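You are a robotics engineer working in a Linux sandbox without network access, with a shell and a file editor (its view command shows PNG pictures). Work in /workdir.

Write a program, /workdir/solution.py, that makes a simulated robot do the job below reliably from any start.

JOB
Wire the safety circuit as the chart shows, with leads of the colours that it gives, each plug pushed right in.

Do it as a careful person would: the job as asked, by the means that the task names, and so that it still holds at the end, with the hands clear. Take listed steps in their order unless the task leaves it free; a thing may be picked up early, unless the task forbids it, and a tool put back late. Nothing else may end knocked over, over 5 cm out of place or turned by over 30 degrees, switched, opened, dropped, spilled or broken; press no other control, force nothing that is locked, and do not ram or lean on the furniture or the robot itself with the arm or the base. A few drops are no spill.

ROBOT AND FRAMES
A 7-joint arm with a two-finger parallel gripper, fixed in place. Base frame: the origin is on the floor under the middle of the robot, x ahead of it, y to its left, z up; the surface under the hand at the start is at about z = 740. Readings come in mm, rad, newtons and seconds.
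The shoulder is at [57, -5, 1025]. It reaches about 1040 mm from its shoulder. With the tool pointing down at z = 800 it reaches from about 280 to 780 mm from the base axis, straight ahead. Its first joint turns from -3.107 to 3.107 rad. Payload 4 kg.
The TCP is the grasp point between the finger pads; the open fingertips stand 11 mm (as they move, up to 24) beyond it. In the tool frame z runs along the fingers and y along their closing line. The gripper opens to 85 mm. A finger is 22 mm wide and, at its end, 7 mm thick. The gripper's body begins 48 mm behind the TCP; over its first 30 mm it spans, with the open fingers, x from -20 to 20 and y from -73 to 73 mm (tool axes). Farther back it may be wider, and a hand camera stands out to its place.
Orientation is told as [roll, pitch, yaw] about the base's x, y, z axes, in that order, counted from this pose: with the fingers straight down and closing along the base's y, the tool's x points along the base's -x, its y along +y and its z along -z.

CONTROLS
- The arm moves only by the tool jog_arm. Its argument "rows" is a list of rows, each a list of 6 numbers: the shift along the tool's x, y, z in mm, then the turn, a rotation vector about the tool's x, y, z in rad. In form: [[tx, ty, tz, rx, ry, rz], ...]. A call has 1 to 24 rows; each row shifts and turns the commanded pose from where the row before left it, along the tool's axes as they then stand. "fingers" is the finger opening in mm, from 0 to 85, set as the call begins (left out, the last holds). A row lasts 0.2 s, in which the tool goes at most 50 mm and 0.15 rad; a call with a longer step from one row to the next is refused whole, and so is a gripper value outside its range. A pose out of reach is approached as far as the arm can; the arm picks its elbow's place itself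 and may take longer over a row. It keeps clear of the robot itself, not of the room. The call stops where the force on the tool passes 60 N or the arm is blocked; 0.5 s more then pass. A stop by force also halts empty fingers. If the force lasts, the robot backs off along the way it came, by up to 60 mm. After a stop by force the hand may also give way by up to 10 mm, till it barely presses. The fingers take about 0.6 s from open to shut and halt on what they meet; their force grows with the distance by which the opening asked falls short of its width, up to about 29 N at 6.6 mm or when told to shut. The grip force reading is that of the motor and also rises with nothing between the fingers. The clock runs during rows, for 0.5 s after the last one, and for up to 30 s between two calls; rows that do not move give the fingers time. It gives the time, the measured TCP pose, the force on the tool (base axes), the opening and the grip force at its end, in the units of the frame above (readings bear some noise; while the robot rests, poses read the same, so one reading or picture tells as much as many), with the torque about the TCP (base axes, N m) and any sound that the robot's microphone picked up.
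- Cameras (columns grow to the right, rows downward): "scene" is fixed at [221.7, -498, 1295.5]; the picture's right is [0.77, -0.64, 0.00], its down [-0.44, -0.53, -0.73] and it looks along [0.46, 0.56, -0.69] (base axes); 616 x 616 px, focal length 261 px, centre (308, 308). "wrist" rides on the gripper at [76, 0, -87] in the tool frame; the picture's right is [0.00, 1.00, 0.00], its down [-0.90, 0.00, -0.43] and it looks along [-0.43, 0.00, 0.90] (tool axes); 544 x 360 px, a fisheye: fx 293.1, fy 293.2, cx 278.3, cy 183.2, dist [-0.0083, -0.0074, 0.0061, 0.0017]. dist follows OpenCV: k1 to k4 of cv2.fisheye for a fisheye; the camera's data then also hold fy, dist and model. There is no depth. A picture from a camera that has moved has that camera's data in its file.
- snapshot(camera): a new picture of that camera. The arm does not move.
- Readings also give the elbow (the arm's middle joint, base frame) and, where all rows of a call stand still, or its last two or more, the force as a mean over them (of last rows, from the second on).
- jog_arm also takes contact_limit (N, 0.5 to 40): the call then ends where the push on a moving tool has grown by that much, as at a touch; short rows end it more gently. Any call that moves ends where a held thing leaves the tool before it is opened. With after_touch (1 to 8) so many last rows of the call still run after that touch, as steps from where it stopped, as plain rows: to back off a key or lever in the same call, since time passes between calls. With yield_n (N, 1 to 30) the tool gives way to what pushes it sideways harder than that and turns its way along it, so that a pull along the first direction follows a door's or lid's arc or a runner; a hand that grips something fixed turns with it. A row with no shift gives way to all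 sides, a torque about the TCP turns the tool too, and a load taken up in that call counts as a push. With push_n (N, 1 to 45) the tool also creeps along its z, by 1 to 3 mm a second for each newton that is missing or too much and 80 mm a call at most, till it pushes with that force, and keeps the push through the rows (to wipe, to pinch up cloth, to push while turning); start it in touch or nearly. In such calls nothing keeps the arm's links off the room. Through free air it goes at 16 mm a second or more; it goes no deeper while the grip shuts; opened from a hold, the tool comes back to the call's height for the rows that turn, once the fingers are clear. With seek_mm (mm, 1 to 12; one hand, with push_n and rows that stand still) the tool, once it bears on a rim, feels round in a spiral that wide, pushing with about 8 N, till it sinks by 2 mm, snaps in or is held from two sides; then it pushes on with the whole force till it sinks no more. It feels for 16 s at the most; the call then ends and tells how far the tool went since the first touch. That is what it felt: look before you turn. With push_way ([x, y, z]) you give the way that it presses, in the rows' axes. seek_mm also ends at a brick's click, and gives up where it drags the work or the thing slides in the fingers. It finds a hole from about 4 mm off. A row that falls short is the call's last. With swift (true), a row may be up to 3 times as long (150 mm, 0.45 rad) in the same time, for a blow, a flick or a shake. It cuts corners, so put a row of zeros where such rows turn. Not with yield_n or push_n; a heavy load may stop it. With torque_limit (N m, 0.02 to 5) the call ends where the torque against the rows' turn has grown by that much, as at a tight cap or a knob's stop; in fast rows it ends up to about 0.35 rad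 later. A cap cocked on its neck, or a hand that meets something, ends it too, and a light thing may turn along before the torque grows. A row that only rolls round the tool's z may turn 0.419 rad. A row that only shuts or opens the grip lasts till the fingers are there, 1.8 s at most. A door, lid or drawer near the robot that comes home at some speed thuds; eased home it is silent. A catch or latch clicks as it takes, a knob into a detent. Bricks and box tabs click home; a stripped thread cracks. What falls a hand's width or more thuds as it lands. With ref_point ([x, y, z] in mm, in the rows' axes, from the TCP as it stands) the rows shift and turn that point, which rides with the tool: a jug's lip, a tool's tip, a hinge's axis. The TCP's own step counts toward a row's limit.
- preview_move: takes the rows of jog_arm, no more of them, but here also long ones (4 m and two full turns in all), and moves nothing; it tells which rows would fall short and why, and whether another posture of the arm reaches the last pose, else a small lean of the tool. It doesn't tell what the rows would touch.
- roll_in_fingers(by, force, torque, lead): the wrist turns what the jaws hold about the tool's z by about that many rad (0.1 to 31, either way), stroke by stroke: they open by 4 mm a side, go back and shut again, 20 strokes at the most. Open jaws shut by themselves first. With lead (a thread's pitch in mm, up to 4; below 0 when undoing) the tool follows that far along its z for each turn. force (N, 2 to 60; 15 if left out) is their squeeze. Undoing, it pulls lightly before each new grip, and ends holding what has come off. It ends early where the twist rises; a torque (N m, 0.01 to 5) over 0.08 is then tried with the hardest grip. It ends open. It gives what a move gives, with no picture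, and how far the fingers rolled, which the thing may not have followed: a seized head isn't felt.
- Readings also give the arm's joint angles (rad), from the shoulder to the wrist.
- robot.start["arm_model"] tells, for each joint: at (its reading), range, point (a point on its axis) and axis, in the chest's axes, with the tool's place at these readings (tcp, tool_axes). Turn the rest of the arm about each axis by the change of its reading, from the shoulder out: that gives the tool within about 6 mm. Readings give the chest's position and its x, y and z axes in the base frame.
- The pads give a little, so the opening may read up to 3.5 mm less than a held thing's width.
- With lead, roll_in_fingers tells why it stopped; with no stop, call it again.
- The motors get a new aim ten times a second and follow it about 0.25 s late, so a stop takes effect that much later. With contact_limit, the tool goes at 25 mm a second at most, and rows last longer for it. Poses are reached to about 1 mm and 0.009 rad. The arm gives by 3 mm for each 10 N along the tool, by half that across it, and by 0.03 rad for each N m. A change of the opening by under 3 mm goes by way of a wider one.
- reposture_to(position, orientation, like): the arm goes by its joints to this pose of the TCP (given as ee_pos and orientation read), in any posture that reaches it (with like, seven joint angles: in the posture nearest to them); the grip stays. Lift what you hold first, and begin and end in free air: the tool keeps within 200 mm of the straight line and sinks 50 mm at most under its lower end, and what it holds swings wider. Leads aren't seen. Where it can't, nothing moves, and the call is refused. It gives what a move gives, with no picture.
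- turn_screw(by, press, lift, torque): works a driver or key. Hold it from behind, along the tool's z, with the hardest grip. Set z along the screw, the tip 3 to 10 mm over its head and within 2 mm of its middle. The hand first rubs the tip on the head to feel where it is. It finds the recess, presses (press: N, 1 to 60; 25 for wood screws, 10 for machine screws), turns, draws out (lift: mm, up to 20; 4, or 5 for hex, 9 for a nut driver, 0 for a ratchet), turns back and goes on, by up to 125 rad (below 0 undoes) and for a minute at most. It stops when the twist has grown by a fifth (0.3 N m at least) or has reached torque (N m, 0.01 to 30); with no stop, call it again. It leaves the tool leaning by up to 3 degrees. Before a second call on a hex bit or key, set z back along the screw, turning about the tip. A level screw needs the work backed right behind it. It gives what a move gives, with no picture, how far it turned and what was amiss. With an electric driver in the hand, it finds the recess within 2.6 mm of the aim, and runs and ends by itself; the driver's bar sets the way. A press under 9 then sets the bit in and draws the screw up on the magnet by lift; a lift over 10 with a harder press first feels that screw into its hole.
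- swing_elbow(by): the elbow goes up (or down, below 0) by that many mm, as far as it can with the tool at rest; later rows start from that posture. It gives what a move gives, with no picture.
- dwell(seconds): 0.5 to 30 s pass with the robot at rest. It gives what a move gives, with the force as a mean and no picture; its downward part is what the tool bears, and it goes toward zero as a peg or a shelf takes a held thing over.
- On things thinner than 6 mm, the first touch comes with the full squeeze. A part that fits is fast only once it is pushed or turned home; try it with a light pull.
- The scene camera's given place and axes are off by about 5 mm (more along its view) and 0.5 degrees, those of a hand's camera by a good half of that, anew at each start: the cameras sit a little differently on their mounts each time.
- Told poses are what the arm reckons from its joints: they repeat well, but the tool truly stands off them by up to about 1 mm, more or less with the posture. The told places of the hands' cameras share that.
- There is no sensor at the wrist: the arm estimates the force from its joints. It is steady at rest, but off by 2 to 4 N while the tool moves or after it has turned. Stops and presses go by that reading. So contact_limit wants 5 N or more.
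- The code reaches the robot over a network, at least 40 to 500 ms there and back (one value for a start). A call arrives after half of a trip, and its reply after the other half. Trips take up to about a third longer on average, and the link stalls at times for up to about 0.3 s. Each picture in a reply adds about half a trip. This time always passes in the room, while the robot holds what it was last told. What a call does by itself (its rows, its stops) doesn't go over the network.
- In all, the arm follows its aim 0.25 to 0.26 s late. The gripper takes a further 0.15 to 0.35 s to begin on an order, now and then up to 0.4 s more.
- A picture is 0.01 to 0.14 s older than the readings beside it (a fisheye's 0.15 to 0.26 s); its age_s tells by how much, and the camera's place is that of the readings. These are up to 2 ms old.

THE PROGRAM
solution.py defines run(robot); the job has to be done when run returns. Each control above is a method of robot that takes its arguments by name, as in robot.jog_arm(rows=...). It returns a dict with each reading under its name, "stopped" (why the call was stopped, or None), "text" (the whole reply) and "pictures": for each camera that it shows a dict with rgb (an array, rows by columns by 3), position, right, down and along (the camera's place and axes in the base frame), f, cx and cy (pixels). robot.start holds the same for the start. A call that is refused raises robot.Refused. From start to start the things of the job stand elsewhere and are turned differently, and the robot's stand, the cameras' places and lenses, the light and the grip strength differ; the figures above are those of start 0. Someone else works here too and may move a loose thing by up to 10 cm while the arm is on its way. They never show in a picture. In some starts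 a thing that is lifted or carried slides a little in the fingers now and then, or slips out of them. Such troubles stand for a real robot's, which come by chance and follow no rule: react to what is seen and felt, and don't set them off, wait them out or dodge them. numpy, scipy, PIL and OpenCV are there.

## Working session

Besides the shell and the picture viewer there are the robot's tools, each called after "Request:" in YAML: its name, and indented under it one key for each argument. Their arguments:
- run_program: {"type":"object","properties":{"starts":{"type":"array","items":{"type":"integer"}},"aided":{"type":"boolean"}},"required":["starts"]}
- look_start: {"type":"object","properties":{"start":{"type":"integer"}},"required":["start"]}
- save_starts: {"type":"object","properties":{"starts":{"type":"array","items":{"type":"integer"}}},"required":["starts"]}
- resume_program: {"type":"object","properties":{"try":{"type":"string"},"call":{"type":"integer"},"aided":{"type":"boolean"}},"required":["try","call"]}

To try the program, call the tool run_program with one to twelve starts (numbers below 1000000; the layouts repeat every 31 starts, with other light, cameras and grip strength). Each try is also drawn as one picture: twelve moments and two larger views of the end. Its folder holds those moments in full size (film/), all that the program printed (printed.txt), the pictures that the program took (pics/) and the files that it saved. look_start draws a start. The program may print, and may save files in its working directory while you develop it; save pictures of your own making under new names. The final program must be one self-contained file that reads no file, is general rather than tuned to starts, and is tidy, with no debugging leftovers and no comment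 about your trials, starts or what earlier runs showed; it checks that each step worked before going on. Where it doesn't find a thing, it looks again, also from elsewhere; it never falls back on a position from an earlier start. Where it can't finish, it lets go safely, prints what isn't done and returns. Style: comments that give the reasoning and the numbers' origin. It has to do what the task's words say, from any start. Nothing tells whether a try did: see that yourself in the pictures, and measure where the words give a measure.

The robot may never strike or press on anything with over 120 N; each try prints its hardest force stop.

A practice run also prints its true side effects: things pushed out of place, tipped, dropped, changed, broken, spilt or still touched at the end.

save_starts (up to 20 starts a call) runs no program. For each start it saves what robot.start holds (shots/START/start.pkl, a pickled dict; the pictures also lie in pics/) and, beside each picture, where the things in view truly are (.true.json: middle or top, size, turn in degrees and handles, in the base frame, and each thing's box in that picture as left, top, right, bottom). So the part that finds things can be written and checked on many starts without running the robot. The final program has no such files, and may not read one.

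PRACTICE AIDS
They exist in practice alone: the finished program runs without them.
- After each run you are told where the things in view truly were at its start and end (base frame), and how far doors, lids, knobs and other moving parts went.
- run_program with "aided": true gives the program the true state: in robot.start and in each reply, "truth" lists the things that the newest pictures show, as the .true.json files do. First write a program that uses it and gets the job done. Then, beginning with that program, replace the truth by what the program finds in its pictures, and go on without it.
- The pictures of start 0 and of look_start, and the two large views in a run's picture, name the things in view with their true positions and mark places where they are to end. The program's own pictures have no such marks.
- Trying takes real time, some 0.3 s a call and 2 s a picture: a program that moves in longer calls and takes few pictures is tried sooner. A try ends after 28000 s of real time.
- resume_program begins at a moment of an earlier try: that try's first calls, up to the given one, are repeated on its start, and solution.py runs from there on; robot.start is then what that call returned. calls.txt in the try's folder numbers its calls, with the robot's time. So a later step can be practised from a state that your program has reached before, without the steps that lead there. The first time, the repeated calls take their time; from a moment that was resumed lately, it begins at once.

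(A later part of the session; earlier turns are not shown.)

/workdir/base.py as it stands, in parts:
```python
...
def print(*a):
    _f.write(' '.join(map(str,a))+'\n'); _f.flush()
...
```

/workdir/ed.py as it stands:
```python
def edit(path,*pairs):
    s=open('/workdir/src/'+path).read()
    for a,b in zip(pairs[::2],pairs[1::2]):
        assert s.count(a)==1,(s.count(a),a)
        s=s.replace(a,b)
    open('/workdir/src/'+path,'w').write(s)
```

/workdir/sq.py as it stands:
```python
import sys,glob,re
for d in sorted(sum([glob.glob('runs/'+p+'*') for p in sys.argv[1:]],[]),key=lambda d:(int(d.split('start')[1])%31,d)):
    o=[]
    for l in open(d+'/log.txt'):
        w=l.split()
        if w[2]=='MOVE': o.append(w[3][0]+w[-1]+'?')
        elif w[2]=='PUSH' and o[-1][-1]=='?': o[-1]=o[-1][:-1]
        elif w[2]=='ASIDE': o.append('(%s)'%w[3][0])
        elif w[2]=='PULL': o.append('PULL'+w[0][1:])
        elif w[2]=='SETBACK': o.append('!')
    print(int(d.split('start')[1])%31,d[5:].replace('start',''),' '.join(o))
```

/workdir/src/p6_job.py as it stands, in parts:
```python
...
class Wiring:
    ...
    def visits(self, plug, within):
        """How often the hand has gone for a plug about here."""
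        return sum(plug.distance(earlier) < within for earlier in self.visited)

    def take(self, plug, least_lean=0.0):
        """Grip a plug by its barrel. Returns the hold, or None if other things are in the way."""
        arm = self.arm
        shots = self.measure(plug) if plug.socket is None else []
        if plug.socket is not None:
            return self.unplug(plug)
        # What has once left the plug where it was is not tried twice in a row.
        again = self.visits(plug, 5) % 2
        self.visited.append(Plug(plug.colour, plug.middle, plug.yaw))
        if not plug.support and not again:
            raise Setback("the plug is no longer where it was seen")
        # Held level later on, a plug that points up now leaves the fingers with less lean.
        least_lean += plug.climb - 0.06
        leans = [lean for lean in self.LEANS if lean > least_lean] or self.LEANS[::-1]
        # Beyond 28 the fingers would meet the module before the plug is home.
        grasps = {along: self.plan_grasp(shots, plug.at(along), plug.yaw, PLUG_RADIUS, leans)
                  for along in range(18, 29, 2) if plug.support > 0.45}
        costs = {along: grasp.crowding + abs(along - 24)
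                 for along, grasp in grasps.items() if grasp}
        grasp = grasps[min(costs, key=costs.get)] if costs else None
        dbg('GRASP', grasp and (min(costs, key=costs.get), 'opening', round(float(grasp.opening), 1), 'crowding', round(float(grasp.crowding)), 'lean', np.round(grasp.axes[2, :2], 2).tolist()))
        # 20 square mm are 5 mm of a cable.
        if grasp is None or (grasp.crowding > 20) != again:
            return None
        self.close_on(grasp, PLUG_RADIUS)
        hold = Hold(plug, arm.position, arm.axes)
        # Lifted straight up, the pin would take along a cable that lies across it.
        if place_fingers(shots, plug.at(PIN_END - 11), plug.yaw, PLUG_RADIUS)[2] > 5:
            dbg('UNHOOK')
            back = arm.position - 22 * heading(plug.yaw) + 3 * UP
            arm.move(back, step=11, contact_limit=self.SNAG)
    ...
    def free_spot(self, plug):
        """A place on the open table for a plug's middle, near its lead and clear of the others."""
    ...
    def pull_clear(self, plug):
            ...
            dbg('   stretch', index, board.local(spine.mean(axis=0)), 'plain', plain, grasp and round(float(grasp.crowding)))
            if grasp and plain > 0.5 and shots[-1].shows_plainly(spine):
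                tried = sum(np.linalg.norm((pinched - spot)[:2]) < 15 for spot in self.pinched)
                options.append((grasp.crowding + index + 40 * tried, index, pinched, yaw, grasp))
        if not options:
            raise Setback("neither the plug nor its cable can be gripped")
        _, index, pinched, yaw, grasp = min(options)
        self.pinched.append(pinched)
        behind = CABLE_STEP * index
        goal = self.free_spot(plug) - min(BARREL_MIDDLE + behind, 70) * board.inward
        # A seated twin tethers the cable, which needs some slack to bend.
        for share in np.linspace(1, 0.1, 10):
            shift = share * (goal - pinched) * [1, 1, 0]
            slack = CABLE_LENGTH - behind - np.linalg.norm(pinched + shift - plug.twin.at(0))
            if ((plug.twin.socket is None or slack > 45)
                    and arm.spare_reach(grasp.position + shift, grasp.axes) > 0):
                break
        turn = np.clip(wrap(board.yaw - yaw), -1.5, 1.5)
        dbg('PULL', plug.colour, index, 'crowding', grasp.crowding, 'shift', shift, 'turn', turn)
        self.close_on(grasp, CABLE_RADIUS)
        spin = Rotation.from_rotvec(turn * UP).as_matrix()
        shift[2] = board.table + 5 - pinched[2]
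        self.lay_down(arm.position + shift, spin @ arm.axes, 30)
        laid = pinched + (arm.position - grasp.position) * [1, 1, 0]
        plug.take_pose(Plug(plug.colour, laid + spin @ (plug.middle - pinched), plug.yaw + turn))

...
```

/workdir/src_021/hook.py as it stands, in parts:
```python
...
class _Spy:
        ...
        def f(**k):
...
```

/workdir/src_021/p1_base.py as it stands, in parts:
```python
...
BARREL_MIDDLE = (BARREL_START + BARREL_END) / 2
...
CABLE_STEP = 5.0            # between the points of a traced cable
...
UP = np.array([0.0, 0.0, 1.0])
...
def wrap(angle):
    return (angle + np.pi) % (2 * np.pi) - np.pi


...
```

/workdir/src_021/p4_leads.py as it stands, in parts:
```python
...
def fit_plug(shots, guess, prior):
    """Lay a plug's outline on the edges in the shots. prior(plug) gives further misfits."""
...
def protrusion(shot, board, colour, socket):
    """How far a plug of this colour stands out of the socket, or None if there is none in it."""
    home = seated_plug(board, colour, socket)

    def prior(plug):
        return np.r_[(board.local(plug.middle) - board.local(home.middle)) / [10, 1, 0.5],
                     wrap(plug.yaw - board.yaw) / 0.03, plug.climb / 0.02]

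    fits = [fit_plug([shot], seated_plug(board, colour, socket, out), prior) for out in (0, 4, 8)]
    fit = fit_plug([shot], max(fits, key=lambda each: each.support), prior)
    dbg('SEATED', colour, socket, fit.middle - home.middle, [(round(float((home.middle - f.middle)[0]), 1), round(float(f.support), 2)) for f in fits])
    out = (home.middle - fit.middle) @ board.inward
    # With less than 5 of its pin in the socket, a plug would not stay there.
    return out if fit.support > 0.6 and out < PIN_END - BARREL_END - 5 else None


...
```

```bash
cd /workdir && python - <<'E'
import glob,re,numpy as np
R=[]
for d in sorted(glob.glob('runs/01[012]*')+glob.glob('runs/02*')):
    for l in open(d+'/log.txt'):
        m=re.search(r'SEATED \w+ \d+ (\[.*?\]) (\[\(.*\)\])',l)
        if m: R.append((d[5:],l.split(']')[0][1:],-eval(m[1])[0],eval(m[2])))
ch=np.array([r[2] for r in R]);f=np.array([r[3][0] for r in R])
print(len(R),'chosen',np.percentile(ch[ch<3],[0,1,50,90,99,100]).round(2),'first',np.percentile(f[ch<3,0],[0,1,50,90,99,100]).round(2),'support',np.percentile(f[ch<3,1],[0,1,5,50]).round(2))
for r in R:
    if r[2]>1.5 or r[3][0][0]>0.9 or r[3][0][1]<.8: print(*r)
E
```

```text
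2166 chosen [-1.65 -0.96  0.01  0.93  1.43  2.32] first [-1.7 -1.  -0.1  0.4  1.1  2.3] support [0.17 0.92 0.94 0.97]
010_start37 137 268 3.5 [(3.5, 1.0), (3.6, 1.0), (4.7, 1.0), (7.1, 0.72)]
010_start38 423 740 1.0 [(1.0, 0.99), (1.1, 0.99), (2.4, 0.84), (2.9, 0.5)]
010_start39 424 708 1.18 [(1.2, 1.0), (1.2, 1.0), (2.4, 0.84), (6.3, 0.58)]
010_start46 429 768 1.07 [(1.1, 1.0), (1.1, 0.99), (2.3, 0.84), (6.2, 0.56)]
011_start2 247 462 18.23 [(2.0, 0.42), (7.7, 0.44), (11.1, 0.5), (18.2, 0.56)]
011_start2 512 958 1.27 [(1.0, 0.17), (2.3, 0.17), (0.9, 0.17), (1.3, 0.19)]
011_start5 544 952 0.98 [(1.0, 1.0), (1.0, 1.0), (2.2, 0.84), (-0.8, 0.5)]
011_start5 544 952 1.08 [(1.0, 0.99), (1.1, 0.99), (2.3, 0.84), (6.1, 0.5)]
011_start6 880 1488 2.1 [(2.1, 0.83), (2.1, 0.83), (5.2, 0.64), (8.0, 0.55)]
011_start6 882 1490 1.81 [(1.8, 1.0), (2.0, 1.0), (3.9, 0.89), (6.8, 0.67)]
011_start6 888 1496 2.09 [(2.1, 0.97), (2.1, 1.0), (3.6, 0.94), (6.6, 0.61)]
011_start6 908 1528 1.8 [(1.8, 0.84), (1.9, 0.84), (5.2, 0.61), (8.7, 0.53)]
011_start6 910 1530 1.76 [(1.8, 1.0), (2.2, 1.0), (4.0, 0.89), (6.9, 0.67)]
011_start6 916 1536 1.76 [(1.8, 1.0), (1.9, 1.0), (3.5, 0.93), (6.4, 0.63)]
011_start6 940 1573 2.32 [(2.3, 0.85), (2.3, 0.85), (5.5, 0.65), (8.9, 0.54)]
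011_start6 942 1575 1.84 [(1.8, 1.0), (2.1, 1.0), (4.0, 0.89), (6.9, 0.69)]
011_start6 948 1581 1.95 [(2.0, 1.0), (1.9, 1.0), (3.5, 0.94), (6.3, 0.67)]
011_start7 537 955 1.19 [(1.2, 0.98), (1.2, 0.98), (2.3, 0.84), (6.4, 0.56)]
011_start8 477 836 1.15 [(1.2, 0.97), (1.2, 0.97), (2.6, 0.83), (3.0, 0.47)]
011_start9 724 1289 3.43 [(3.4, 1.0), (3.5, 0.97), (4.7, 1.0), (6.9, 0.72)]
011_start9 732 1298 1.13 [(1.1, 1.0), (1.2, 1.0), (2.4, 0.84), (5.5, 0.5)]
012_start6 232 403 0.96 [(1.0, 1.0), (0.9, 1.0), (2.1, 0.94)]
012_start9 1042 1903 1.03 [(1.0, 1.0), (1.0, 1.0), (1.3, 0.99)]
012_start9 1044 1905 1.01 [(1.0, 1.0), (1.0, 1.0), (1.4, 0.99)]
012_start9 1060 1928 0.98 [(1.0, 0.98), (1.0, 0.98), (1.4, 0.97)]
012_start9 1062 1930 1.0 [(1.0, 1.0), (1.0, 1.0), (1.4, 0.98)]
020_start119 429 791 1.24 [(1.2, 1.0), (1.2, 1.0), (1.9, 0.92)]
020_start119 634 1189 1.88 [(-0.3, 0.9), (1.9, 1.0), (2.4, 0.98)]
020_start119 634 1189 1.76 [(0.1, 0.91), (1.8, 0.99), (2.8, 0.87)]
020_start119 705 1320 1.58 [(0.5, 0.94), (0.6, 0.94), (2.2, 0.98)]
020_start119 709 1324 1.41 [(1.4, 1.0), (1.4, 1.0), (2.0, 0.93)]
020_start119 711 1327 1.34 [(1.3, 1.0), (1.3, 1.0), (1.7, 1.0)]
020_start119 743 1376 1.3 [(1.3, 1.0), (1.3, 1.0), (2.0, 0.92)]
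020_start53 467 899 1.01 [(1.0, 0.99), (1.0, 0.99), (1.4, 0.97)]
020_start57 563 978 1.07 [(1.1, 0.99), (1.1, 0.99), (1.6, 0.95)]
021_start181 711 1463 1.22 [(1.2, 1.0), (1.4, 1.0), (2.1, 1.0)]
021_start181 715 1469 1.11 [(1.1, 1.0), (1.1, 1.0), (1.6, 0.97)]
021_start181 717 1471 1.61 [(-0.2, 0.94), (1.6, 1.0), (2.0, 1.0)]
021_start212 852 1434 1.01 [(1.0, 1.0), (1.0, 1.0), (1.5, 0.98)]
021_start212 854 1436 1.56 [(0.0, 0.94), (1.6, 1.0), (1.8, 1.0)]
021_start212 887 1482 2.21 [(0.2, 0.94), (2.2, 1.0), (2.4, 1.0)]
021_start212 887 1482 1.8 [(0.3, 0.93), (1.8, 0.98), (2.1, 0.97)]
021_start274 515 1063 1.55 [(-0.5, 0.93), (1.6, 0.94), (1.9, 0.91)]
021_start40 498 869 1.01 [(1.0, 0.97), (1.0, 0.97), (1.5, 0.93)]
022_start115 86 145 0.98 [(1.0, 1.0), (1.0, 1.0), (1.5, 0.96)]
022_start115 296 510 1.39 [(1.4, 0.97), (1.4, 1.0), (2.6, 1.0)]
022_start115 466 804 1.37 [(1.4, 1.0), (1.4, 1.0), (2.5, 0.99)]
022_start115 474 812 1.28 [(1.3, 0.99), (1.3, 0.99), (1.8, 0.95)]
022_start87 136 222 4.78 [(4.7, 1.0), (4.8, 1.0), (4.8, 0.97)]
022_start87 565 967 1.89 [(0.6, 1.0), (1.9, 1.0), (2.2, 0.99)]
022_start89 336 617 4.42 [(4.3, 1.0), (4.4, 1.0), (4.5, 1.0)]
```

```bash
cd /workdir && cp -r src src_022 && python - <<'E'
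from ed import edit
edit('p4_leads.py',
'''    fit = fit_plug([shot], max(fits, key=lambda each: each.support), prior)
''','''    # Of the good fits the first is taken: in a blurred picture, the others stop short of the plug.
    fit = fit_plug([shot], max(fits, key=lambda each: min(each.support, 0.88)), prior)
''')
edit('p6_job.py',
'''        again = self.visits(plug, 5) % 2
''','''        again = self.visits(plug, 5) % 2
        nudged = self.visits(plug, 40) - self.visits(plug, 5)
''',
'''        # 20 square mm are 5 mm of a cable.
        if grasp is None or (grasp.crowding > 20) != again:''',
'''        # A cable along one side makes up to 70, which the fingers mostly push away; one across
        # the barrel makes twice that. Where moving the plug has not helped, more is put up with.
        if grasp is None or (grasp.crowding > 70 + 40 * nudged) != again:''',
'''        behind = CABLE_STEP * index
        goal = self.free_spot(plug) - min(BARREL_MIDDLE + behind, 70) * board.inward
''','''        behind = CABLE_STEP * index
        # The cable is stiff enough for the plug to turn with it, and so to face the board.
        turn = np.clip(wrap(board.yaw - plug.yaw), -1.5, 1.5)
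        spin = Rotation.from_rotvec(turn * UP).as_matrix()
        to_plug = spin @ (plug.middle - pinched)
        goal = self.free_spot(plug) - to_plug + max(to_plug @ board.inward - 70, 0) * board.inward
''',
'''        turn = np.clip(wrap(board.yaw - yaw), -1.5, 1.5)
''','',
'''        spin = Rotation.from_rotvec(turn * UP).as_matrix()
        shift[2]''','''        shift[2]''',
'''laid + spin @ (plug.middle - pinched), plug.yaw + turn))''','''laid + to_plug, plug.yaw + turn))''')
E
./mk.sh; sed -n '/def pull_clear/,/def draw_out/p' src/p6_job.py | tail -26
```

```text
1731 solution.py
                options.append((grasp.crowding + index + 40 * tried, index, pinched, yaw, grasp))
        if not options:
            raise Setback("neither the plug nor its cable can be gripped")
        _, index, pinched, yaw, grasp = min(options)
        self.pinched.append(pinched)
        behind = CABLE_STEP * index
        # The cable is stiff enough for the plug to turn with it, and so to face the board.
        turn = np.clip(wrap(board.yaw - plug.yaw), -1.5, 1.5)
        spin = Rotation.from_rotvec(turn * UP).as_matrix()
        to_plug = spin @ (plug.middle - pinched)
        goal = self.free_spot(plug) - to_plug + max(to_plug @ board.inward - 70, 0) * board.inward
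        # A seated twin tethers the cable, which needs some slack to bend.
        for share in np.linspace(1, 0.1, 10):
            shift = share * (goal - pinched) * [1, 1, 0]
            slack = CABLE_LENGTH - behind - np.linalg.norm(pinched + shift - plug.twin.at(0))
            if ((plug.twin.socket is None or slack > 45)
                    and arm.spare_reach(grasp.position + shift, grasp.axes) > 0):
                break
        dbg('PULL', plug.colour, index, 'crowding', grasp.crowding, 'shift', shift, 'turn', turn)
        self.close_on(grasp, CABLE_RADIUS)
        shift[2] = board.table + 5 - pinched[2]
        self.lay_down(arm.position + shift, spin @ arm.axes, 30)
        laid = pinched + (arm.position - grasp.position) * [1, 1, 0]
        plug.take_pose(Plug(plug.colour, laid + to_plug, plug.yaw + turn))

    def draw_out(self, plug):
```

Request:
run_program:
  starts: [429,460,171,202,148,120,104,113,146,118,71,114]

```text
start 429: the program ran to its end; ended at 811 s after 447 calls; force stops 0; side effects: none; picture: runs/023_start429/film.png
truly, at the start (base frame, mm): red lead middle [462.0, 342.0, 743.0]; red plug middle [568.0, 385.0, 746.0], turned -78.0 degrees; red plug middle [576.0, 346.0, 746.0], turned -78.0 degrees; red lead middle [449.0, 228.0, 745.0]; red plug middle [547.0, 286.0, 746.0], turned -70.0 degrees; red plug middle [562.0, 246.0, 746.0], turned -72.0 degrees; yellow lead middle [442.0, 196.0, 744.0]; yellow plug middle [562.0, 188.0, 746.0], turned -99.0 degrees; yellow plug middle [542.0, 153.0, 746.0], turned -101.0 degrees; yellow lead middle [439.0, -5.0, 743.0]; yellow plug middle [548.0, 28.0, 746.0], turned -83.0 degrees; yellow plug middle [553.0, -11.0, 746.0], turned -83.0 degrees; blue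 lead middle [465.0, -86.0, 743.0]; blue plug middle [580.0, -74.0, 746.0], turned -94.0 degrees; blue plug middle [577.0, -114.0, 746.0], turned -94.0 degrees; blue lead middle [405.0, -198.0, 744.0]
truly, at the end (base frame, mm): red lead middle [528.0, 203.0, 761.0]; red plug middle [630.0, 289.0, 774.0], turned -90.0 degrees; red plug middle [630.0, 119.0, 774.0], turned -90.0 degrees; red lead middle [534.0, 152.0, 760.0]; red plug middle [630.0, 255.0, 774.0], turned -90.0 degrees; red plug middle [630.0, 51.0, 774.0], turned -90.0 degrees; yellow lead middle [522.0, 143.0, 758.0]; yellow plug middle [630.0, 202.0, 774.0], turned -90.0 degrees; yellow plug middle [630.0, 85.0, 774.0], turned -90.0 degrees; yellow lead middle [529.0, 77.0, 761.0]; yellow plug middle [630.0, 168.0, 774.0], turned -90.0 degrees; yellow plug middle [630.0, -17.0, 774.0], turned -90.0 degrees; blue lead middle [529.0, -73.0, 760.0]; blue plug middle [630.0, 17.0, 774.0], turned -90.0 degrees; blue plug middle [631.0, -168.0, 774.0], turned -91.0 degrees; blue lead middle [553.0, -133.0, 760.0]
All wires are made, and each plug was seen to be right in.

start 460: the program ran to its end; ended at 1970 s after 1169 calls; force stops 0; side effects: none; picture: runs/023_start460/film.png
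truly, at the start (base frame, mm): red lead middle [462.0, 342.0, 743.0]; red plug middle [568.0, 385.0, 746.0], turned -78.0 degrees; red plug middle [576.0, 346.0, 746.0], turned -78.0 degrees; red lead middle [449.0, 228.0, 745.0]; red plug middle [547.0, 286.0, 746.0], turned -70.0 degrees; red plug middle [562.0, 246.0, 746.0], turned -72.0 degrees; yellow lead middle [442.0, 196.0, 744.0]; yellow plug middle [562.0, 188.0, 746.0], turned -99.0 degrees; yellow plug middle [542.0, 153.0, 746.0], turned -101.0 degrees; yellow lead middle [439.0, -5.0, 743.0]; yellow plug middle [548.0, 28.0, 746.0], turned -83.0 degrees; yellow plug middle [553.0, -12.0, 746.0], turned -83.0 degrees; blue lead middle [465.0, -86.0, 743.0]; blue plug middle [579.0, -75.0, 746.0], turned -94.0 degrees; blue plug middle [577.0, -114.0, 746.0], turned -94.0 degrees; blue lead middle [405.0, -199.0, 744.0]
truly, at the end (base frame, mm): red lead middle [528.0, 203.0, 760.0]; red plug middle [630.0, 289.0, 774.0], turned -90.0 degrees; red plug middle [630.0, 119.0, 774.0], turned -90.0 degrees; red lead middle [534.0, 150.0, 759.0]; red plug middle [630.0, 255.0, 774.0], turned -90.0 degrees; red plug middle [630.0, 51.0, 774.0], turned -91.0 degrees; yellow lead middle [522.0, 142.0, 757.0]; yellow plug middle [630.0, 202.0, 774.0], turned -90.0 degrees; yellow plug middle [630.0, 85.0, 774.0], turned -90.0 degrees; yellow lead middle [530.0, 77.0, 760.0]; yellow plug middle [630.0, 168.0, 774.0], turned -90.0 degrees; yellow plug middle [630.0, -17.0, 774.0], turned -90.0 degrees; blue lead middle [529.0, -76.0, 759.0]; blue plug middle [630.0, 17.0, 774.0], turned -90.0 degrees; blue plug middle [630.0, -168.0, 774.0], turned -90.0 degrees; blue lead middle [553.0, -134.0, 760.0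]
With a blue lead, a finger came down on something.
Not done: red from STOP A to 1; red from STOP B to 3

start 171: the program ran to its end; ended at 1056 s after 544 calls; force stops 0; side effects: none; picture: runs/023_start171/film.png
truly, at the start (base frame, mm): red lead middle [503.0, 417.0, 743.0]; red plug middle [617.0, 409.0, 746.0], turned -104.0 degrees; red plug middle [607.0, 371.0, 746.0], turned -104.0 degrees; red lead middle [453.0, 300.0, 743.0]; red plug middle [563.0, 328.0, 746.0], turned -86.0 degrees; red plug middle [566.0, 288.0, 746.0], turned -86.0 degrees; yellow lead middle [469.0, 199.0, 743.0]; yellow plug middle [580.0, 230.0, 746.0], turned -85.0 degrees; yellow plug middle [583.0, 190.0, 746.0], turned -85.0 degrees; yellow lead middle [477.0, 57.0, 744.0]; yellow plug middle [572.0, 118.0, 746.0], turned -64.0 degrees; yellow plug middle [577.0, 105.0, 746.0], turned -59.0 degrees; blue lead middle [506.0, 11.0, 744.0]; blue plug middle [624.0, 0.0, 746.0], turned -101.0 degrees; blue plug middle [606.0, -38.0, 746.0], turned -104.0 degrees; blue lead middle [447.0, -138.0, 743.0]
truly, at the end (base frame, mm): red lead middle [577.0, 253.0, 761.0]; red plug middle [680.0, 339.0, 774.0], turned -90.0 degrees; red plug middle [680.0, 169.0, 774.0], turned -90.0 degrees; red lead middle [582.0, 203.0, 763.0]; red plug middle [680.0, 305.0, 774.0], turned -90.0 degrees; red plug middle [680.0, 101.0, 774.0], turned -90.0 degrees; yellow lead middle [572.0, 193.0, 758.0]; yellow plug middle [680.0, 252.0, 774.0], turned -90.0 degrees; yellow plug middle [680.0, 135.0, 774.0], turned -90.0 degrees; yellow lead middle [582.0, 122.0, 757.0]; yellow plug middle [680.0, 218.0, 774.0], turned -90.0 degrees; yellow plug middle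 [680.0, 33.0, 774.0], turned -90.0 degrees; blue lead middle [580.0, -27.0, 755.0]; blue plug middle [680.0, 67.0, 774.0], turned -90.0 degrees; blue plug middle [681.0, -118.0, 774.0], turned -90.0 degrees; blue lead middle [571.0, -91.0, 765.0]
With a yellow lead, a finger came down on something.
With a yellow lead, the hand did not get there.
All wires are made, and each plug was seen to be right in.

start 202: the program ran to its end; ended at 1148 s after 614 calls; force stops 0; side effects: none; picture: runs/023_start202/film.png
truly, at the start (base frame, mm): red lead middle [503.0, 417.0, 743.0]; red plug middle [617.0, 409.0, 746.0], turned -104.0 degrees; red plug middle [607.0, 370.0, 746.0], turned -104.0 degrees; red lead middle [453.0, 300.0, 743.0]; red plug middle [564.0, 327.0, 746.0], turned -86.0 degrees; red plug middle [566.0, 287.0, 746.0], turned -86.0 degrees; yellow lead middle [469.0, 199.0, 743.0]; yellow plug middle [580.0, 230.0, 746.0], turned -85.0 degrees; yellow plug middle [583.0, 190.0, 746.0], turned -85.0 degrees; yellow lead middle [477.0, 57.0, 744.0]; yellow plug middle [572.0, 118.0, 746.0], turned -64.0 degrees; yellow plug middle [577.0, 105.0, 746.0], turned -59.0 degrees; blue lead middle [506.0, 10.0, 744.0]; blue plug middle [624.0, 0.0, 746.0], turned -101.0 degrees; blue plug middle [606.0, -38.0, 746.0], turned -104.0 degrees; blue lead middle [447.0, -138.0, 743.0]
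truly, at the end (base frame, mm): red lead middle [577.0, 253.0, 762.0]; red plug middle [680.0, 339.0, 774.0], turned -90.0 degrees; red plug middle [680.0, 169.0, 774.0], turned -90.0 degrees; red lead middle [583.0, 202.0, 763.0]; red plug middle [680.0, 305.0, 774.0], turned -90.0 degrees; red plug middle [680.0, 101.0, 774.0], turned -90.0 degrees; yellow lead middle [572.0, 193.0, 758.0]; yellow plug middle [680.0, 252.0, 774.0], turned -90.0 degrees; yellow plug middle [680.0, 135.0, 774.0], turned -90.0 degrees; yellow lead middle [587.0, 123.0, 757.0]; yellow plug middle [680.0, 218.0, 774.0], turned -90.0 degrees; yellow plug middle [680.0, 33.0, 774.0], turned -90.0 degrees; blue lead middle [586.0, -27.0, 756.0]; blue plug middle [680.0, 67.0, 774.0], turned -90.0 degrees; blue plug middle [680.0, -118.0, 774.0], turned -90.0 degrees; blue lead middle [573.0, -92.0, 766.0]
With a yellow lead, a finger came down on something.
With a yellow lead, a finger came down on something.
With a yellow lead, the plug snagged on the way.
With a yellow lead, the fingers did not shut on what they went for.
With a yellow lead, the fingers did not shut on what they went for.
All wires are made, and each plug was seen to be right in.

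start 148: the program ran to its end; ended at 910 s after 503 calls; force stops 0; side effects: none; picture: runs/023_start148/film.png
truly, at the start (base frame, mm): red lead middle [413.0, 340.0, 743.0]; red plug middle [526.0, 358.0, 746.0], turned -91.0 degrees; red plug middle [525.0, 319.0, 746.0], turned -91.0 degrees; red lead middle [497.0, 284.0, 743.0]; red plug middle [609.0, 307.0, 746.0], turned -88.0 degrees; red plug middle [610.0, 267.0, 746.0], turned -88.0 degrees; yellow lead middle [435.0, 104.0, 743.0]; yellow plug middle [530.0, 168.0, 746.0], turned -66.0 degrees; yellow plug middle [546.0, 131.0, 746.0], turned -66.0 degrees; yellow lead middle [472.0, -29.0, 744.0]; yellow plug middle [556.0, 50.0, 747.0], turned -59.0 degrees; yellow plug middle [576.0, 16.0, 747.0], turned -57.0 degrees; blue lead middle [483.0, 2.0, 746.0]; blue plug middle [591.0, -41.0, 746.0], turned -121.0 degrees; blue plug middle [567.0, -75.0, 746.0], turned -127.0 degrees; blue lead middle [508.0, -187.0, 743.0]
truly, at the end (base frame, mm): red lead middle [577.0, 203.0, 761.0]; red plug middle [680.0, 289.0, 774.0], turned -90.0 degrees; red plug middle [680.0, 119.0, 774.0], turned -90.0 degrees; red lead middle [584.0, 152.0, 759.0]; red plug middle [680.0, 255.0, 774.0], turned -90.0 degrees; red plug middle [680.0, 51.0, 774.0], turned -90.0 degrees; yellow lead middle [573.0, 150.0, 758.0]; yellow plug middle [680.0, 202.0, 774.0], turned -90.0 degrees; yellow plug middle [680.0, 85.0, 774.0], turned -90.0 degrees; yellow lead middle [580.0, 76.0, 758.0]; yellow plug middle [680.0, 168.0, 774.0], turned -90.0 degrees; yellow plug middle [680.0, -17.0, 774.0], turned -90.0 degrees; blue lead middle [580.0, -76.0, 758.0]; blue plug middle [680.0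, 17.0, 774.0], turned -90.0 degrees; blue plug middle [680.0, -168.0, 774.0], turned -90.0 degrees; blue lead middle [574.0, -129.0, 759.0]
With a yellow lead, a finger came down on something.
All wires are made, and each plug was seen to be right in.

start 120: the program ran to its end; ended at 807 s after 459 calls; force stops 0; side effects: none; picture: runs/023_start120/film.png
truly, at the start (base frame, mm): red lead middle [586.0, 534.0, 743.0]; red plug middle [698.0, 555.0, 746.0], turned -90.0 degrees; red plug middle [698.0, 515.0, 746.0], turned -90.0 degrees; red lead middle [429.0, 347.0, 748.0]; red plug middle [534.0, 393.0, 750.0], turned 119.0 degrees; red plug middle [533.0, 357.0, 746.0], turned 87.0 degrees; yellow lead middle [496.0, 378.0, 743.0]; yellow plug middle [608.0, 357.0, 746.0], turned -109.0 degrees; yellow plug middle [594.0, 319.0, 746.0], turned -113.0 degrees; yellow lead middle [475.0, 155.0, 743.0]; yellow plug middle [581.0, 198.0, 746.0], turned -79.0 degrees; yellow plug middle [589.0, 158.0, 746.0], turned -79.0 degrees; blue lead middle [456.0, 63.0, 745.0]; blue plug middle [559.0, 111.0, 746.0], turned -78.0 degrees; blue plug middle [574.0, 64.0, 746.0], turned -82.0 degrees; blue lead middle [499.0, 14.0, 743.0]
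truly, at the end (base frame, mm): red lead middle [577.0, 354.0, 761.0]; red plug middle [680.0, 439.0, 774.0], turned -90.0 degrees; red plug middle [680.0, 269.0, 774.0], turned -90.0 degrees; red lead middle [583.0, 303.0, 764.0]; red plug middle [680.0, 201.0, 774.0], turned 90.0 degrees; red plug middle [680.0, 405.0, 774.0], turned 91.0 degrees; yellow lead middle [572.0, 293.0, 758.0]; yellow plug middle [680.0, 352.0, 774.0], turned -90.0 degrees; yellow plug middle [680.0, 235.0, 774.0], turned -90.0 degrees; yellow lead middle [579.0, 227.0, 764.0]; yellow plug middle [680.0, 318.0, 774.0], turned -90.0 degrees; yellow plug middle [680.0, 133.0, 774.0], turned -90.0 degrees; blue lead middle [579.0, 73.0, 760.0]; blue plug middle [680.0, 167.0, 774.0], turned -90.0 degrees; blue plug middle [680.0, -18.0, 774.0], turned -90.0 degrees; blue lead middle [572.0, 8.0, 758.0]
All wires are made, and each plug was seen to be right in.

start 104: the program ran to its end; ended at 872 s after 460 calls; force stops 0; side effects: none; picture: runs/023_start104/film.png
truly, at the start (base frame, mm): red lead middle [554.0, 371.0, 743.0]; red plug middle [655.0, 318.0, 746.0], turned -128.0 degrees; red plug middle [631.0, 286.0, 746.0], turned -128.0 degrees; red lead middle [523.0, 212.0, 743.0]; red plug middle [637.0, 219.0, 746.0], turned -97.0 degrees; red plug middle [632.0, 179.0, 746.0], turned -97.0 degrees; yellow lead middle [477.0, 119.0, 743.0]; yellow plug middle [589.0, 139.0, 746.0], turned -90.0 degrees; yellow lead middle [474.0, -74.0, 743.0]; yellow plug middle [575.0, -19.0, 746.0], turned -73.0 degrees; yellow plug middle [588.0, -57.0, 747.0], turned -74.0 degrees; blue lead middle [519.0, -96.0, 744.0]; blue plug middle [637.0,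 -113.0, 746.0], turned -108.0 degrees; blue plug middle [615.0, -151.0, 746.0], turned -104.0 degrees; blue lead middle [509.0, -215.0, 743.0]; blue plug middle [623.0, -204.0, 746.0], turned -94.0 degrees
truly, at the end (base frame, mm): red lead middle [577.0, 153.0, 761.0]; red plug middle [680.0, 239.0, 774.0], turned -90.0 degrees; red plug middle [680.0, 69.0, 774.0], turned -90.0 degrees; red lead middle [583.0, 102.0, 763.0]; red plug middle [680.0, 205.0, 774.0], turned -90.0 degrees; red plug middle [680.0, 1.0, 774.0], turned -90.0 degrees; yellow lead middle [572.0, 93.0, 758.0]; yellow plug middle [680.0, 152.0, 774.0], turned -90.0 degrees; yellow plug middle [680.0, 35.0, 774.0], turned -90.0 degrees; yellow lead middle [580.0, 27.0, 758.0]; yellow plug middle [680.0, 118.0, 774.0], turned -90.0 degrees; yellow plug middle [680.0, -67.0, 774.0], turned -90.0 degrees; blue lead middle [579.0, -125.0, 760.0]; blue plug middle [680.0, -33.0, 774.0], turned -90.0 degrees; blue plug middle [681.0, -218.0, 774.0], turned -90.0 degrees; blue lead middle [572.0, -192.0, 758.0]
With a red lead, the plug slipped on the way.
All wires are made, and each plug was seen to be right in.

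start 113: the program ran to its end; ended at 899 s after 456 calls; force stops 0; side effects: none; picture: runs/023_start113/film.png
truly, at the start (base frame, mm): red lead middle [382.0, 453.0, 743.0]; red plug middle [496.0, 467.0, 746.0], turned -93.0 degrees; red plug middle [493.0, 427.0, 746.0], turned -93.0 degrees; red lead middle [384.0, 292.0, 743.0]; red plug middle [479.0, 355.0, 746.0], turned -67.0 degrees; red plug middle [495.0, 319.0, 746.0], turned -67.0 degrees; yellow lead middle [482.0, 254.0, 743.0]; yellow plug middle [581.0, 313.0, 746.0], turned -70.0 degrees; yellow plug middle [595.0, 275.0, 746.0], turned -70.0 degrees; yellow lead middle [448.0, 127.0, 743.0]; yellow plug middle [531.0, 205.0, 746.0], turned -60.0 degrees; yellow plug middle [554.0, 171.0, 746.0], turned -58.0 degrees; blue lead middle [439.0, 123.0, 746.0]; blue plug middle [549.0, 96.0, 747.0], turned -113.0 degrees; blue plug middle [537.0, 60.0, 747.0], turned -116.0 degrees; blue lead middle [477.0, 2.0, 743.0]
truly, at the end (base frame, mm): red lead middle [528.0, 303.0, 758.0]; red plug middle [630.0, 389.0, 774.0], turned -90.0 degrees; red plug middle [630.0, 219.0, 774.0], turned -90.0 degrees; red lead middle [534.0, 252.0, 759.0]; red plug middle [630.0, 355.0, 774.0], turned -90.0 degrees; red plug middle [630.0, 151.0, 774.0], turned -90.0 degrees; yellow lead middle [525.0, 247.0, 761.0]; yellow plug middle [630.0, 302.0, 774.0], turned -90.0 degrees; yellow plug middle [630.0, 185.0, 774.0], turned -90.0 degrees; yellow lead middle [530.0, 174.0, 759.0]; yellow plug middle [630.0, 268.0, 774.0], turned -90.0 degrees; yellow plug middle [630.0, 83.0, 774.0], turned -90.0 degrees; blue lead middle [529.0, 23.0, 759.0]; blue plug middle [630.0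, 117.0, 774.0], turned -90.0 degrees; blue plug middle [630.0, -68.0, 774.0], turned -90.0 degrees; blue lead middle [522.0, -49.0, 759.0]
All wires are made, and each plug was seen to be right in.

start 146: the program ran to its end; ended at 765 s after 431 calls; force stops 0; side effects: none; picture: runs/023_start146/film.png
truly, at the start (base frame, mm): red lead middle [626.0, 453.0, 743.0]; red plug middle [736.0, 424.0, 746.0], turned -115.0 degrees; red plug middle [719.0, 388.0, 746.0], turned -115.0 degrees; red lead middle [515.0, 291.0, 743.0]; red plug middle [629.0, 282.0, 746.0], turned -105.0 degrees; red plug middle [619.0, 243.0, 746.0], turned -105.0 degrees; yellow lead middle [472.0, 201.0, 743.0]; yellow plug middle [583.0, 172.0, 746.0], turned -115.0 degrees; yellow plug middle [566.0, 136.0, 746.0], turned -115.0 degrees; yellow lead middle [453.0, 16.0, 743.0]; yellow plug middle [559.0, 59.0, 746.0], turned -79.0 degrees; yellow plug middle [567.0, 19.0, 746.0], turned -79.0 degrees; blue lead middle [490.0, -75.0, 743.0]; blue plug middle [604.0, -62.0, 746.0], turned -94.0 degrees; blue plug middle [602.0, -102.0, 746.0], turned -94.0 degrees; blue lead middle [460.0, -209.0, 746.0]
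truly, at the end (base frame, mm): red lead middle [578.0, 203.0, 760.0]; red plug middle [680.0, 289.0, 774.0], turned -90.0 degrees; red plug middle [680.0, 119.0, 774.0], turned -90.0 degrees; red lead middle [583.0, 152.0, 763.0]; red plug middle [680.0, 255.0, 774.0], turned -90.0 degrees; red plug middle [680.0, 51.0, 774.0], turned -90.0 degrees; yellow lead middle [572.0, 142.0, 758.0]; yellow plug middle [680.0, 202.0, 774.0], turned -90.0 degrees; yellow plug middle [680.0, 85.0, 774.0], turned -90.0 degrees; yellow lead middle [579.0, 77.0, 763.0]; yellow plug middle [680.0, 168.0, 774.0], turned -90.0 degrees; yellow plug middle [681.0, -17.0, 774.0], turned -90.0 degrees; blue lead middle [578.0, -75.0, 764.0]; blue plug middle [680.0, 17.0, 774.0], turned -90.0 degrees; blue plug middle [681.0, -168.0, 774.0], turned -90.0 degrees; blue lead middle [596.0, -118.0, 760.0]
All wires are made, and each plug was seen to be right in.

start 118: the program ran to its end; ended at 833 s after 485 calls; force stops 0; side effects: none; picture: runs/023_start118/film.png
truly, at the start (base frame, mm): red lead middle [556.0, 393.0, 743.0]; red plug middle [667.0, 420.0, 746.0], turned -86.0 degrees; red plug middle [669.0, 380.0, 746.0], turned -86.0 degrees; red lead middle [448.0, 248.0, 743.0]; red plug middle [561.0, 269.0, 746.0], turned -90.0 degrees; red plug middle [561.0, 229.0, 746.0], turned -90.0 degrees; yellow lead middle [488.0, 133.0, 745.0]; yellow plug middle [587.0, 190.0, 746.0], turned -69.0 degrees; yellow plug middle [600.0, 155.0, 747.0], turned -69.0 degrees; yellow lead middle [491.0, 115.0, 745.0]; yellow plug middle [601.0, 89.0, 746.0], turned -116.0 degrees; yellow plug middle [588.0, 51.0, 746.0], turned -113.0 degrees;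 blue lead middle [483.0, -90.0, 743.0]; blue plug middle [593.0, -57.0, 746.0], turned -83.0 degrees; blue plug middle [598.0, -96.0, 746.0], turned -83.0 degrees; blue lead middle [530.0, -208.0, 744.0]
truly, at the end (base frame, mm): red lead middle [577.0, 202.0, 767.0]; red plug middle [680.0, 289.0, 774.0], turned -90.0 degrees; red plug middle [680.0, 119.0, 774.0], turned -90.0 degrees; red lead middle [583.0, 145.0, 766.0]; red plug middle [680.0, 255.0, 774.0], turned -90.0 degrees; red plug middle [680.0, 51.0, 774.0], turned -90.0 degrees; yellow lead middle [599.0, 129.0, 764.0]; yellow plug middle [680.0, 202.0, 774.0], turned -89.0 degrees; yellow plug middle [680.0, 85.0, 774.0], turned -90.0 degrees; yellow lead middle [597.0, 89.0, 768.0]; yellow plug middle [680.0, 168.0, 774.0], turned -90.0 degrees; yellow plug middle [680.0, -16.0, 774.0], turned -91.0 degrees; blue lead middle [577.0, -74.0, 770.0]; blue plug middle [680.0, 17.0, 774.0], turned -90.0 degrees; blue plug middle [681.0, -168.0, 774.0], turned -90.0 degrees; blue lead middle [588.0, -122.0, 762.0]
All wires are made, and each plug was seen to be right in.

start 71: the program ran to its end; ended at 965 s after 464 calls; force stops 0; side effects: none; picture: runs/023_start71/film.png
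truly, at the start (base frame, mm): red lead middle [433.0, 404.0, 743.0]; red plug middle [532.0, 460.0, 746.0], turned -71.0 degrees; red plug middle [546.0, 423.0, 746.0], turned -71.0 degrees; red lead middle [453.0, 310.0, 743.0]; red plug middle [555.0, 361.0, 746.0], turned -74.0 degrees; red plug middle [566.0, 322.0, 746.0], turned -74.0 degrees; yellow lead middle [422.0, 229.0, 744.0]; yellow plug middle [536.0, 269.0, 746.0], turned -79.0 degrees; yellow plug middle [526.0, 239.0, 747.0], turned -70.0 degrees; yellow lead middle [467.0, 179.0, 745.0]; yellow plug middle [579.0, 186.0, 746.0], turned -98.0 degrees; yellow plug middle [580.0, 149.0, 746.0], turned -97.0 degrees; blue lead middle [436.0, 8.0, 744.0]; blue plug middle [531.0, 75.0, 746.0], turned -61.0 degrees; blue plug middle [539.0, 49.0, 746.0], turned -60.0 degrees; blue lead middle [471.0, -40.0, 744.0]
truly, at the end (base frame, mm): red lead middle [528.0, 303.0, 760.0]; red plug middle [630.0, 389.0, 774.0], turned -90.0 degrees; red plug middle [630.0, 219.0, 774.0], turned -90.0 degrees; red lead middle [533.0, 252.0, 763.0]; red plug middle [630.0, 355.0, 774.0], turned -90.0 degrees; red plug middle [630.0, 151.0, 774.0], turned -90.0 degrees; yellow lead middle [523.0, 238.0, 756.0]; yellow plug middle [630.0, 302.0, 774.0], turned -90.0 degrees; yellow plug middle [630.0, 185.0, 774.0], turned -90.0 degrees; yellow lead middle [529.0, 175.0, 762.0]; yellow plug middle [630.0, 268.0, 774.0], turned -90.0 degrees; yellow plug middle [630.0, 83.0, 774.0], turned -90.0 degrees; blue lead middle [529.0, 17.0, 761.0]; blue plug middle [630.0, 117.0, 774.0], turned -90.0 degrees; blue plug middle [630.0, -68.0, 774.0], turned -90.0 degrees; blue lead middle [533.0, -47.0, 760.0]
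All wires are made, and each plug was seen to be right in.

start 114: the program ran to its end; ended at 944 s after 498 calls; force stops 0; side effects: none; picture: runs/023_start114/film.png
truly, at the start (base frame, mm): red lead middle [316.0, 295.0, 745.0]; red plug middle [429.0, 300.0, 746.0], turned -98.0 degrees; red plug middle [426.0, 257.0, 746.0], turned -102.0 degrees; red lead middle [403.0, 335.0, 746.0]; red plug middle [515.0, 341.0, 746.0], turned -95.0 degrees; red plug middle [512.0, 301.0, 746.0], turned -95.0 degrees; yellow lead middle [403.0, 254.0, 743.0]; yellow plug middle [514.0, 228.0, 746.0], turned -114.0 degrees; yellow plug middle [498.0, 192.0, 746.0], turned -113.0 degrees; yellow lead middle [435.0, 172.0, 743.0]; yellow plug middle [540.0, 127.0, 746.0], turned -124.0 degrees; yellow plug middle [518.0, 94.0, 746.0], turned -124.0 degrees; blue lead middle [410.0, -44.0, 743.0]; blue plug middle [516.0, 0.0, 746.0], turned -78.0 degrees; blue plug middle [524.0, -39.0, 746.0], turned -78.0 degrees; blue lead middle [425.0, -120.0, 743.0]
truly, at the end (base frame, mm): red lead middle [483.0, 203.0, 760.0]; red plug middle [580.0, 305.0, 774.0], turned -90.0 degrees; red plug middle [580.0, 101.0, 774.0], turned -90.0 degrees; red lead middle [483.0, 253.0, 778.0]; red plug middle [580.0, 169.0, 774.0], turned -92.0 degrees; red plug middle [580.0, 339.0, 774.0], turned -89.0 degrees; yellow lead middle [474.0, 192.0, 754.0]; yellow plug middle [580.0, 252.0, 774.0], turned -90.0 degrees; yellow plug middle [580.0, 135.0, 774.0], turned -90.0 degrees; yellow lead middle [488.0, 128.0, 771.0]; yellow plug middle [580.0, 33.0, 774.0], turned -91.0 degrees; yellow plug middle [580.0, 218.0, 774.0], turned -90.0 degrees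; blue lead middle [479.0, -23.0, 760.0]; blue plug middle [580.0, 67.0, 774.0], turned -90.0 degrees; blue plug middle [580.0, -118.0, 774.0], turned -90.0 degrees; blue lead middle [472.0, -91.0, 757.0]
With a red lead, the hand did not get there.
All wires are made, and each plug was seen to be right in.
```

```bash
cd /workdir; python sq.py 023 | cut -c1-260; grep "SEATED red" runs/023_start460/log.txt | cut -c1-110 | head -14; for r in 171 114; do grep -B5 "did not get there" runs/023_start$r/log.txt | cut -c1-190; done
```

```text
9 023_71 (g) b13 b10 b12 b7 (y) y5 y2 y8 y3 r6 r1 g9 g14 r4 r0 g11 g15
11 023_104 (y) y3 y8 (b) b12 b7 y5 y2 r6 r1? ! r1 b10 b13 g9 g14 r4 r0 g11 g15
16 023_171 b12 b7 (y) y3 y8? ! y8? PULL142 y8? ! y8? PULL178 y8 (b) (b) g9 g14 g11 g15 y5 y2 r6 r1 r4 r0 b10 b13
16 023_202 b12 b7 (y) y3? ! y3? PULL116 y3 y8? ! y8? (y) ! y8? ! y8? ! y8? PULL229 y8 (b) (b) g9 g14 g11 g15 y5 y2 r6 r1 r4 r0 b10 b13? PULL563 b13
20 023_113 b13 b10 b12 b7 (y) y8 y3 g9 g14 r6 r1 r4 r0 y2 y5? PULL357 y5 g11 g15
21 023_114 (y) y5 y2 (r) r6 r1 r4 r0? (r) ! r0 (b) b10 b13 b7 b12 g9 g14 y3 y8 g11 g15
22 023_146 (b) b10 b13 g9 g14 y5 y2 r6 r1 r4 r0 y3 y8 b7 b12 g11 g15
24 023_148 (b) (b) b12 b7 (y) y3? ! y3? PULL144 y3 y8 y2 y5 b10 b13 g9 g14 r6 r1 r4 r0 g11 g15
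25 023_118 (y) y5? PULL61 y5 y2 y3 y8 (b) b10 b13 g9 g14 r6 r1 r4 r0 b7 b12 g11 g15
26 023_429 y5 y2 r6 r1 (b) (b) b10 b13 g9 g14 y3 y8 r4 r0 b7 b12 g11 g15
26 023_460 y5 y2 r6 r1 r1 r1 r1 r1 r1 r1 r1 r1 r1 r1 r1 r1 r1 r1 r1 r1 r1 r1 r1 r1 r1 r1 r1 (b) ! PULL580 b10 b13 g9 g14 y3 y8 r4 r0 b12 b7 g11 g15 r0 r0 r0 r0 r0 r0 r0 r0 r0 r0 r0 r0 r0 r1
27 023_120 y5 y2 r6 r1 (b) b10 b13 (y) b12 b7 g9 g14 r4 r4 r0 y3 y8 g11 g15
[92 161] SEATED red 6 [-1.02, 1.08, 0.48] [(1.0, 1.0), (1.0, 1.0), (2.2, 0.99)]
[114 198] SEATED red 1 [-1.8, 1.11, 0.51] [(1.8, 1.0), (1.8, 1.0), (2.2, 1.0)]
[132 228] SEATED red 1 [-1.51, 1.27, 0.5] [(1.5, 1.0), (1.5, 1.0), (2.6, 0.98)]
[149 257] SEATED red 1 [-1.93, 1.14, 0.47] [(1.9, 1.0), (1.9, 1.0), (2.2, 0.97)]
[168 288] SEATED red 1 [-1.94, 1.01, 0.49] [(1.9, 1.0), (2.0, 1.0), (2.2, 0.97)]
[186 318] SEATED red 1 [-1.89, 0.95, 0.53] [(1.9, 1.0), (1.9, 1.0), (2.3, 1.0)]
[206 350] SEATED red 1 [-1.78, 1.06, 0.41] [(1.8, 1.0), (1.8, 1.0), (2.1, 0.94)]
[224 380] SEATED red 1 [-1.66, 0.92, 0.49] [(1.6, 1.0), (1.7, 1.0), (2.0, 0.94)]
[243 411] SEATED red 1 [-1.81, 0.94, 0.46] [(1.8, 1.0), (1.8, 1.0), (2.2, 0.97)]
[261 440] SEATED red 1 [-1.75, 1.01, 0.47] [(1.8, 1.0), (1.8, 1.0), (2.0, 0.94)]
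[278 470] SEATED red 1 [-1.73, 1.15, 0.51] [(1.7, 1.0), (1.8, 1.0), (2.1, 1.0)]
[297 500] SEATED red 1 [-1.97, 1.22, 0.54] [(2.0, 1.0), (2.0, 1.0), (2.3, 0.94)]
[314 529] SEATED red 1 [-1.96, 0.95, 0.43] [(1.9, 1.0), (1.9, 1.0), (2.2, 0.94)]
[332 559] SEATED red 1 [-1.86, 1.17, 0.5] [(1.9, 1.0), (1.9, 1.0), (2.2, 0.94)]
[158 305] GRASP (18, 'opening', 20.5, 'crowding', 53, 'lean', [0.39, 0.0])
[159 308]   . jog 5 {'fingers': 20.500000000000032} [623.5, 74.5, 825.3] [0.005, 0.394, -2.465] F [0.2, -2.5, 0.0] g 20.7 j7 1.01  
[160 311]   . jog 6 {'contact_limit': 9} [625.3, 75.4, 788.4] [0.0, 0.403, -2.464] F [-0.8, 1.7, 4.6] g 20.7 j7 1.06  
[161 312]   . jog 2 {'contact_limit': 9} [625.3, 75.3, 788.2] [0.0, 0.403, -2.464] F [-0.4, 0.3, 5.2] g 20.7 j7 1.06  
[162 313]   . jog 2 {'contact_limit': 9} [625.3, 75.3, 788.1] [0.0, 0.403, -2.464] F [-0.2, 0.6, 5.1] g 20.7 j7 1.06  
[162 313] SETBACK the hand did not get there
[200 382] ASIDE red [-42.51, 289.7, 36.58] -> [-235.0, 294.35, 7.5]
[201 392]   . jog 14 {'contact_limit': 9} [354.8, 344.7, 800.4] [-0.003, -0.188, -3.14] F [2.2, -0.2, -0.4] g 12.0 j7 -0.65  
[202 394]   . jog 3 {'contact_limit': 9} [354.5, 344.3, 776.5] [-0.003, -0.19, -3.14] F [-1.3, 2.2, 0.9] g 12.0 j7 -0.64  
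[203 395]   . jog 2 {'fingers': 22.0} [354.7, 344.3, 776.8] [-0.003, -0.19, -3.14] F [-1.3, 1.9, 0.9] g 21.6 j7 -0.64  
[204 397]   . jog 6  [354.9, 344.3, 841.0] [-0.003, -0.19, -3.14] F [-1.7, 1.2, -2.4] g 21.6 j7 -0.67  
[204 397] SETBACK the hand did not get there
```

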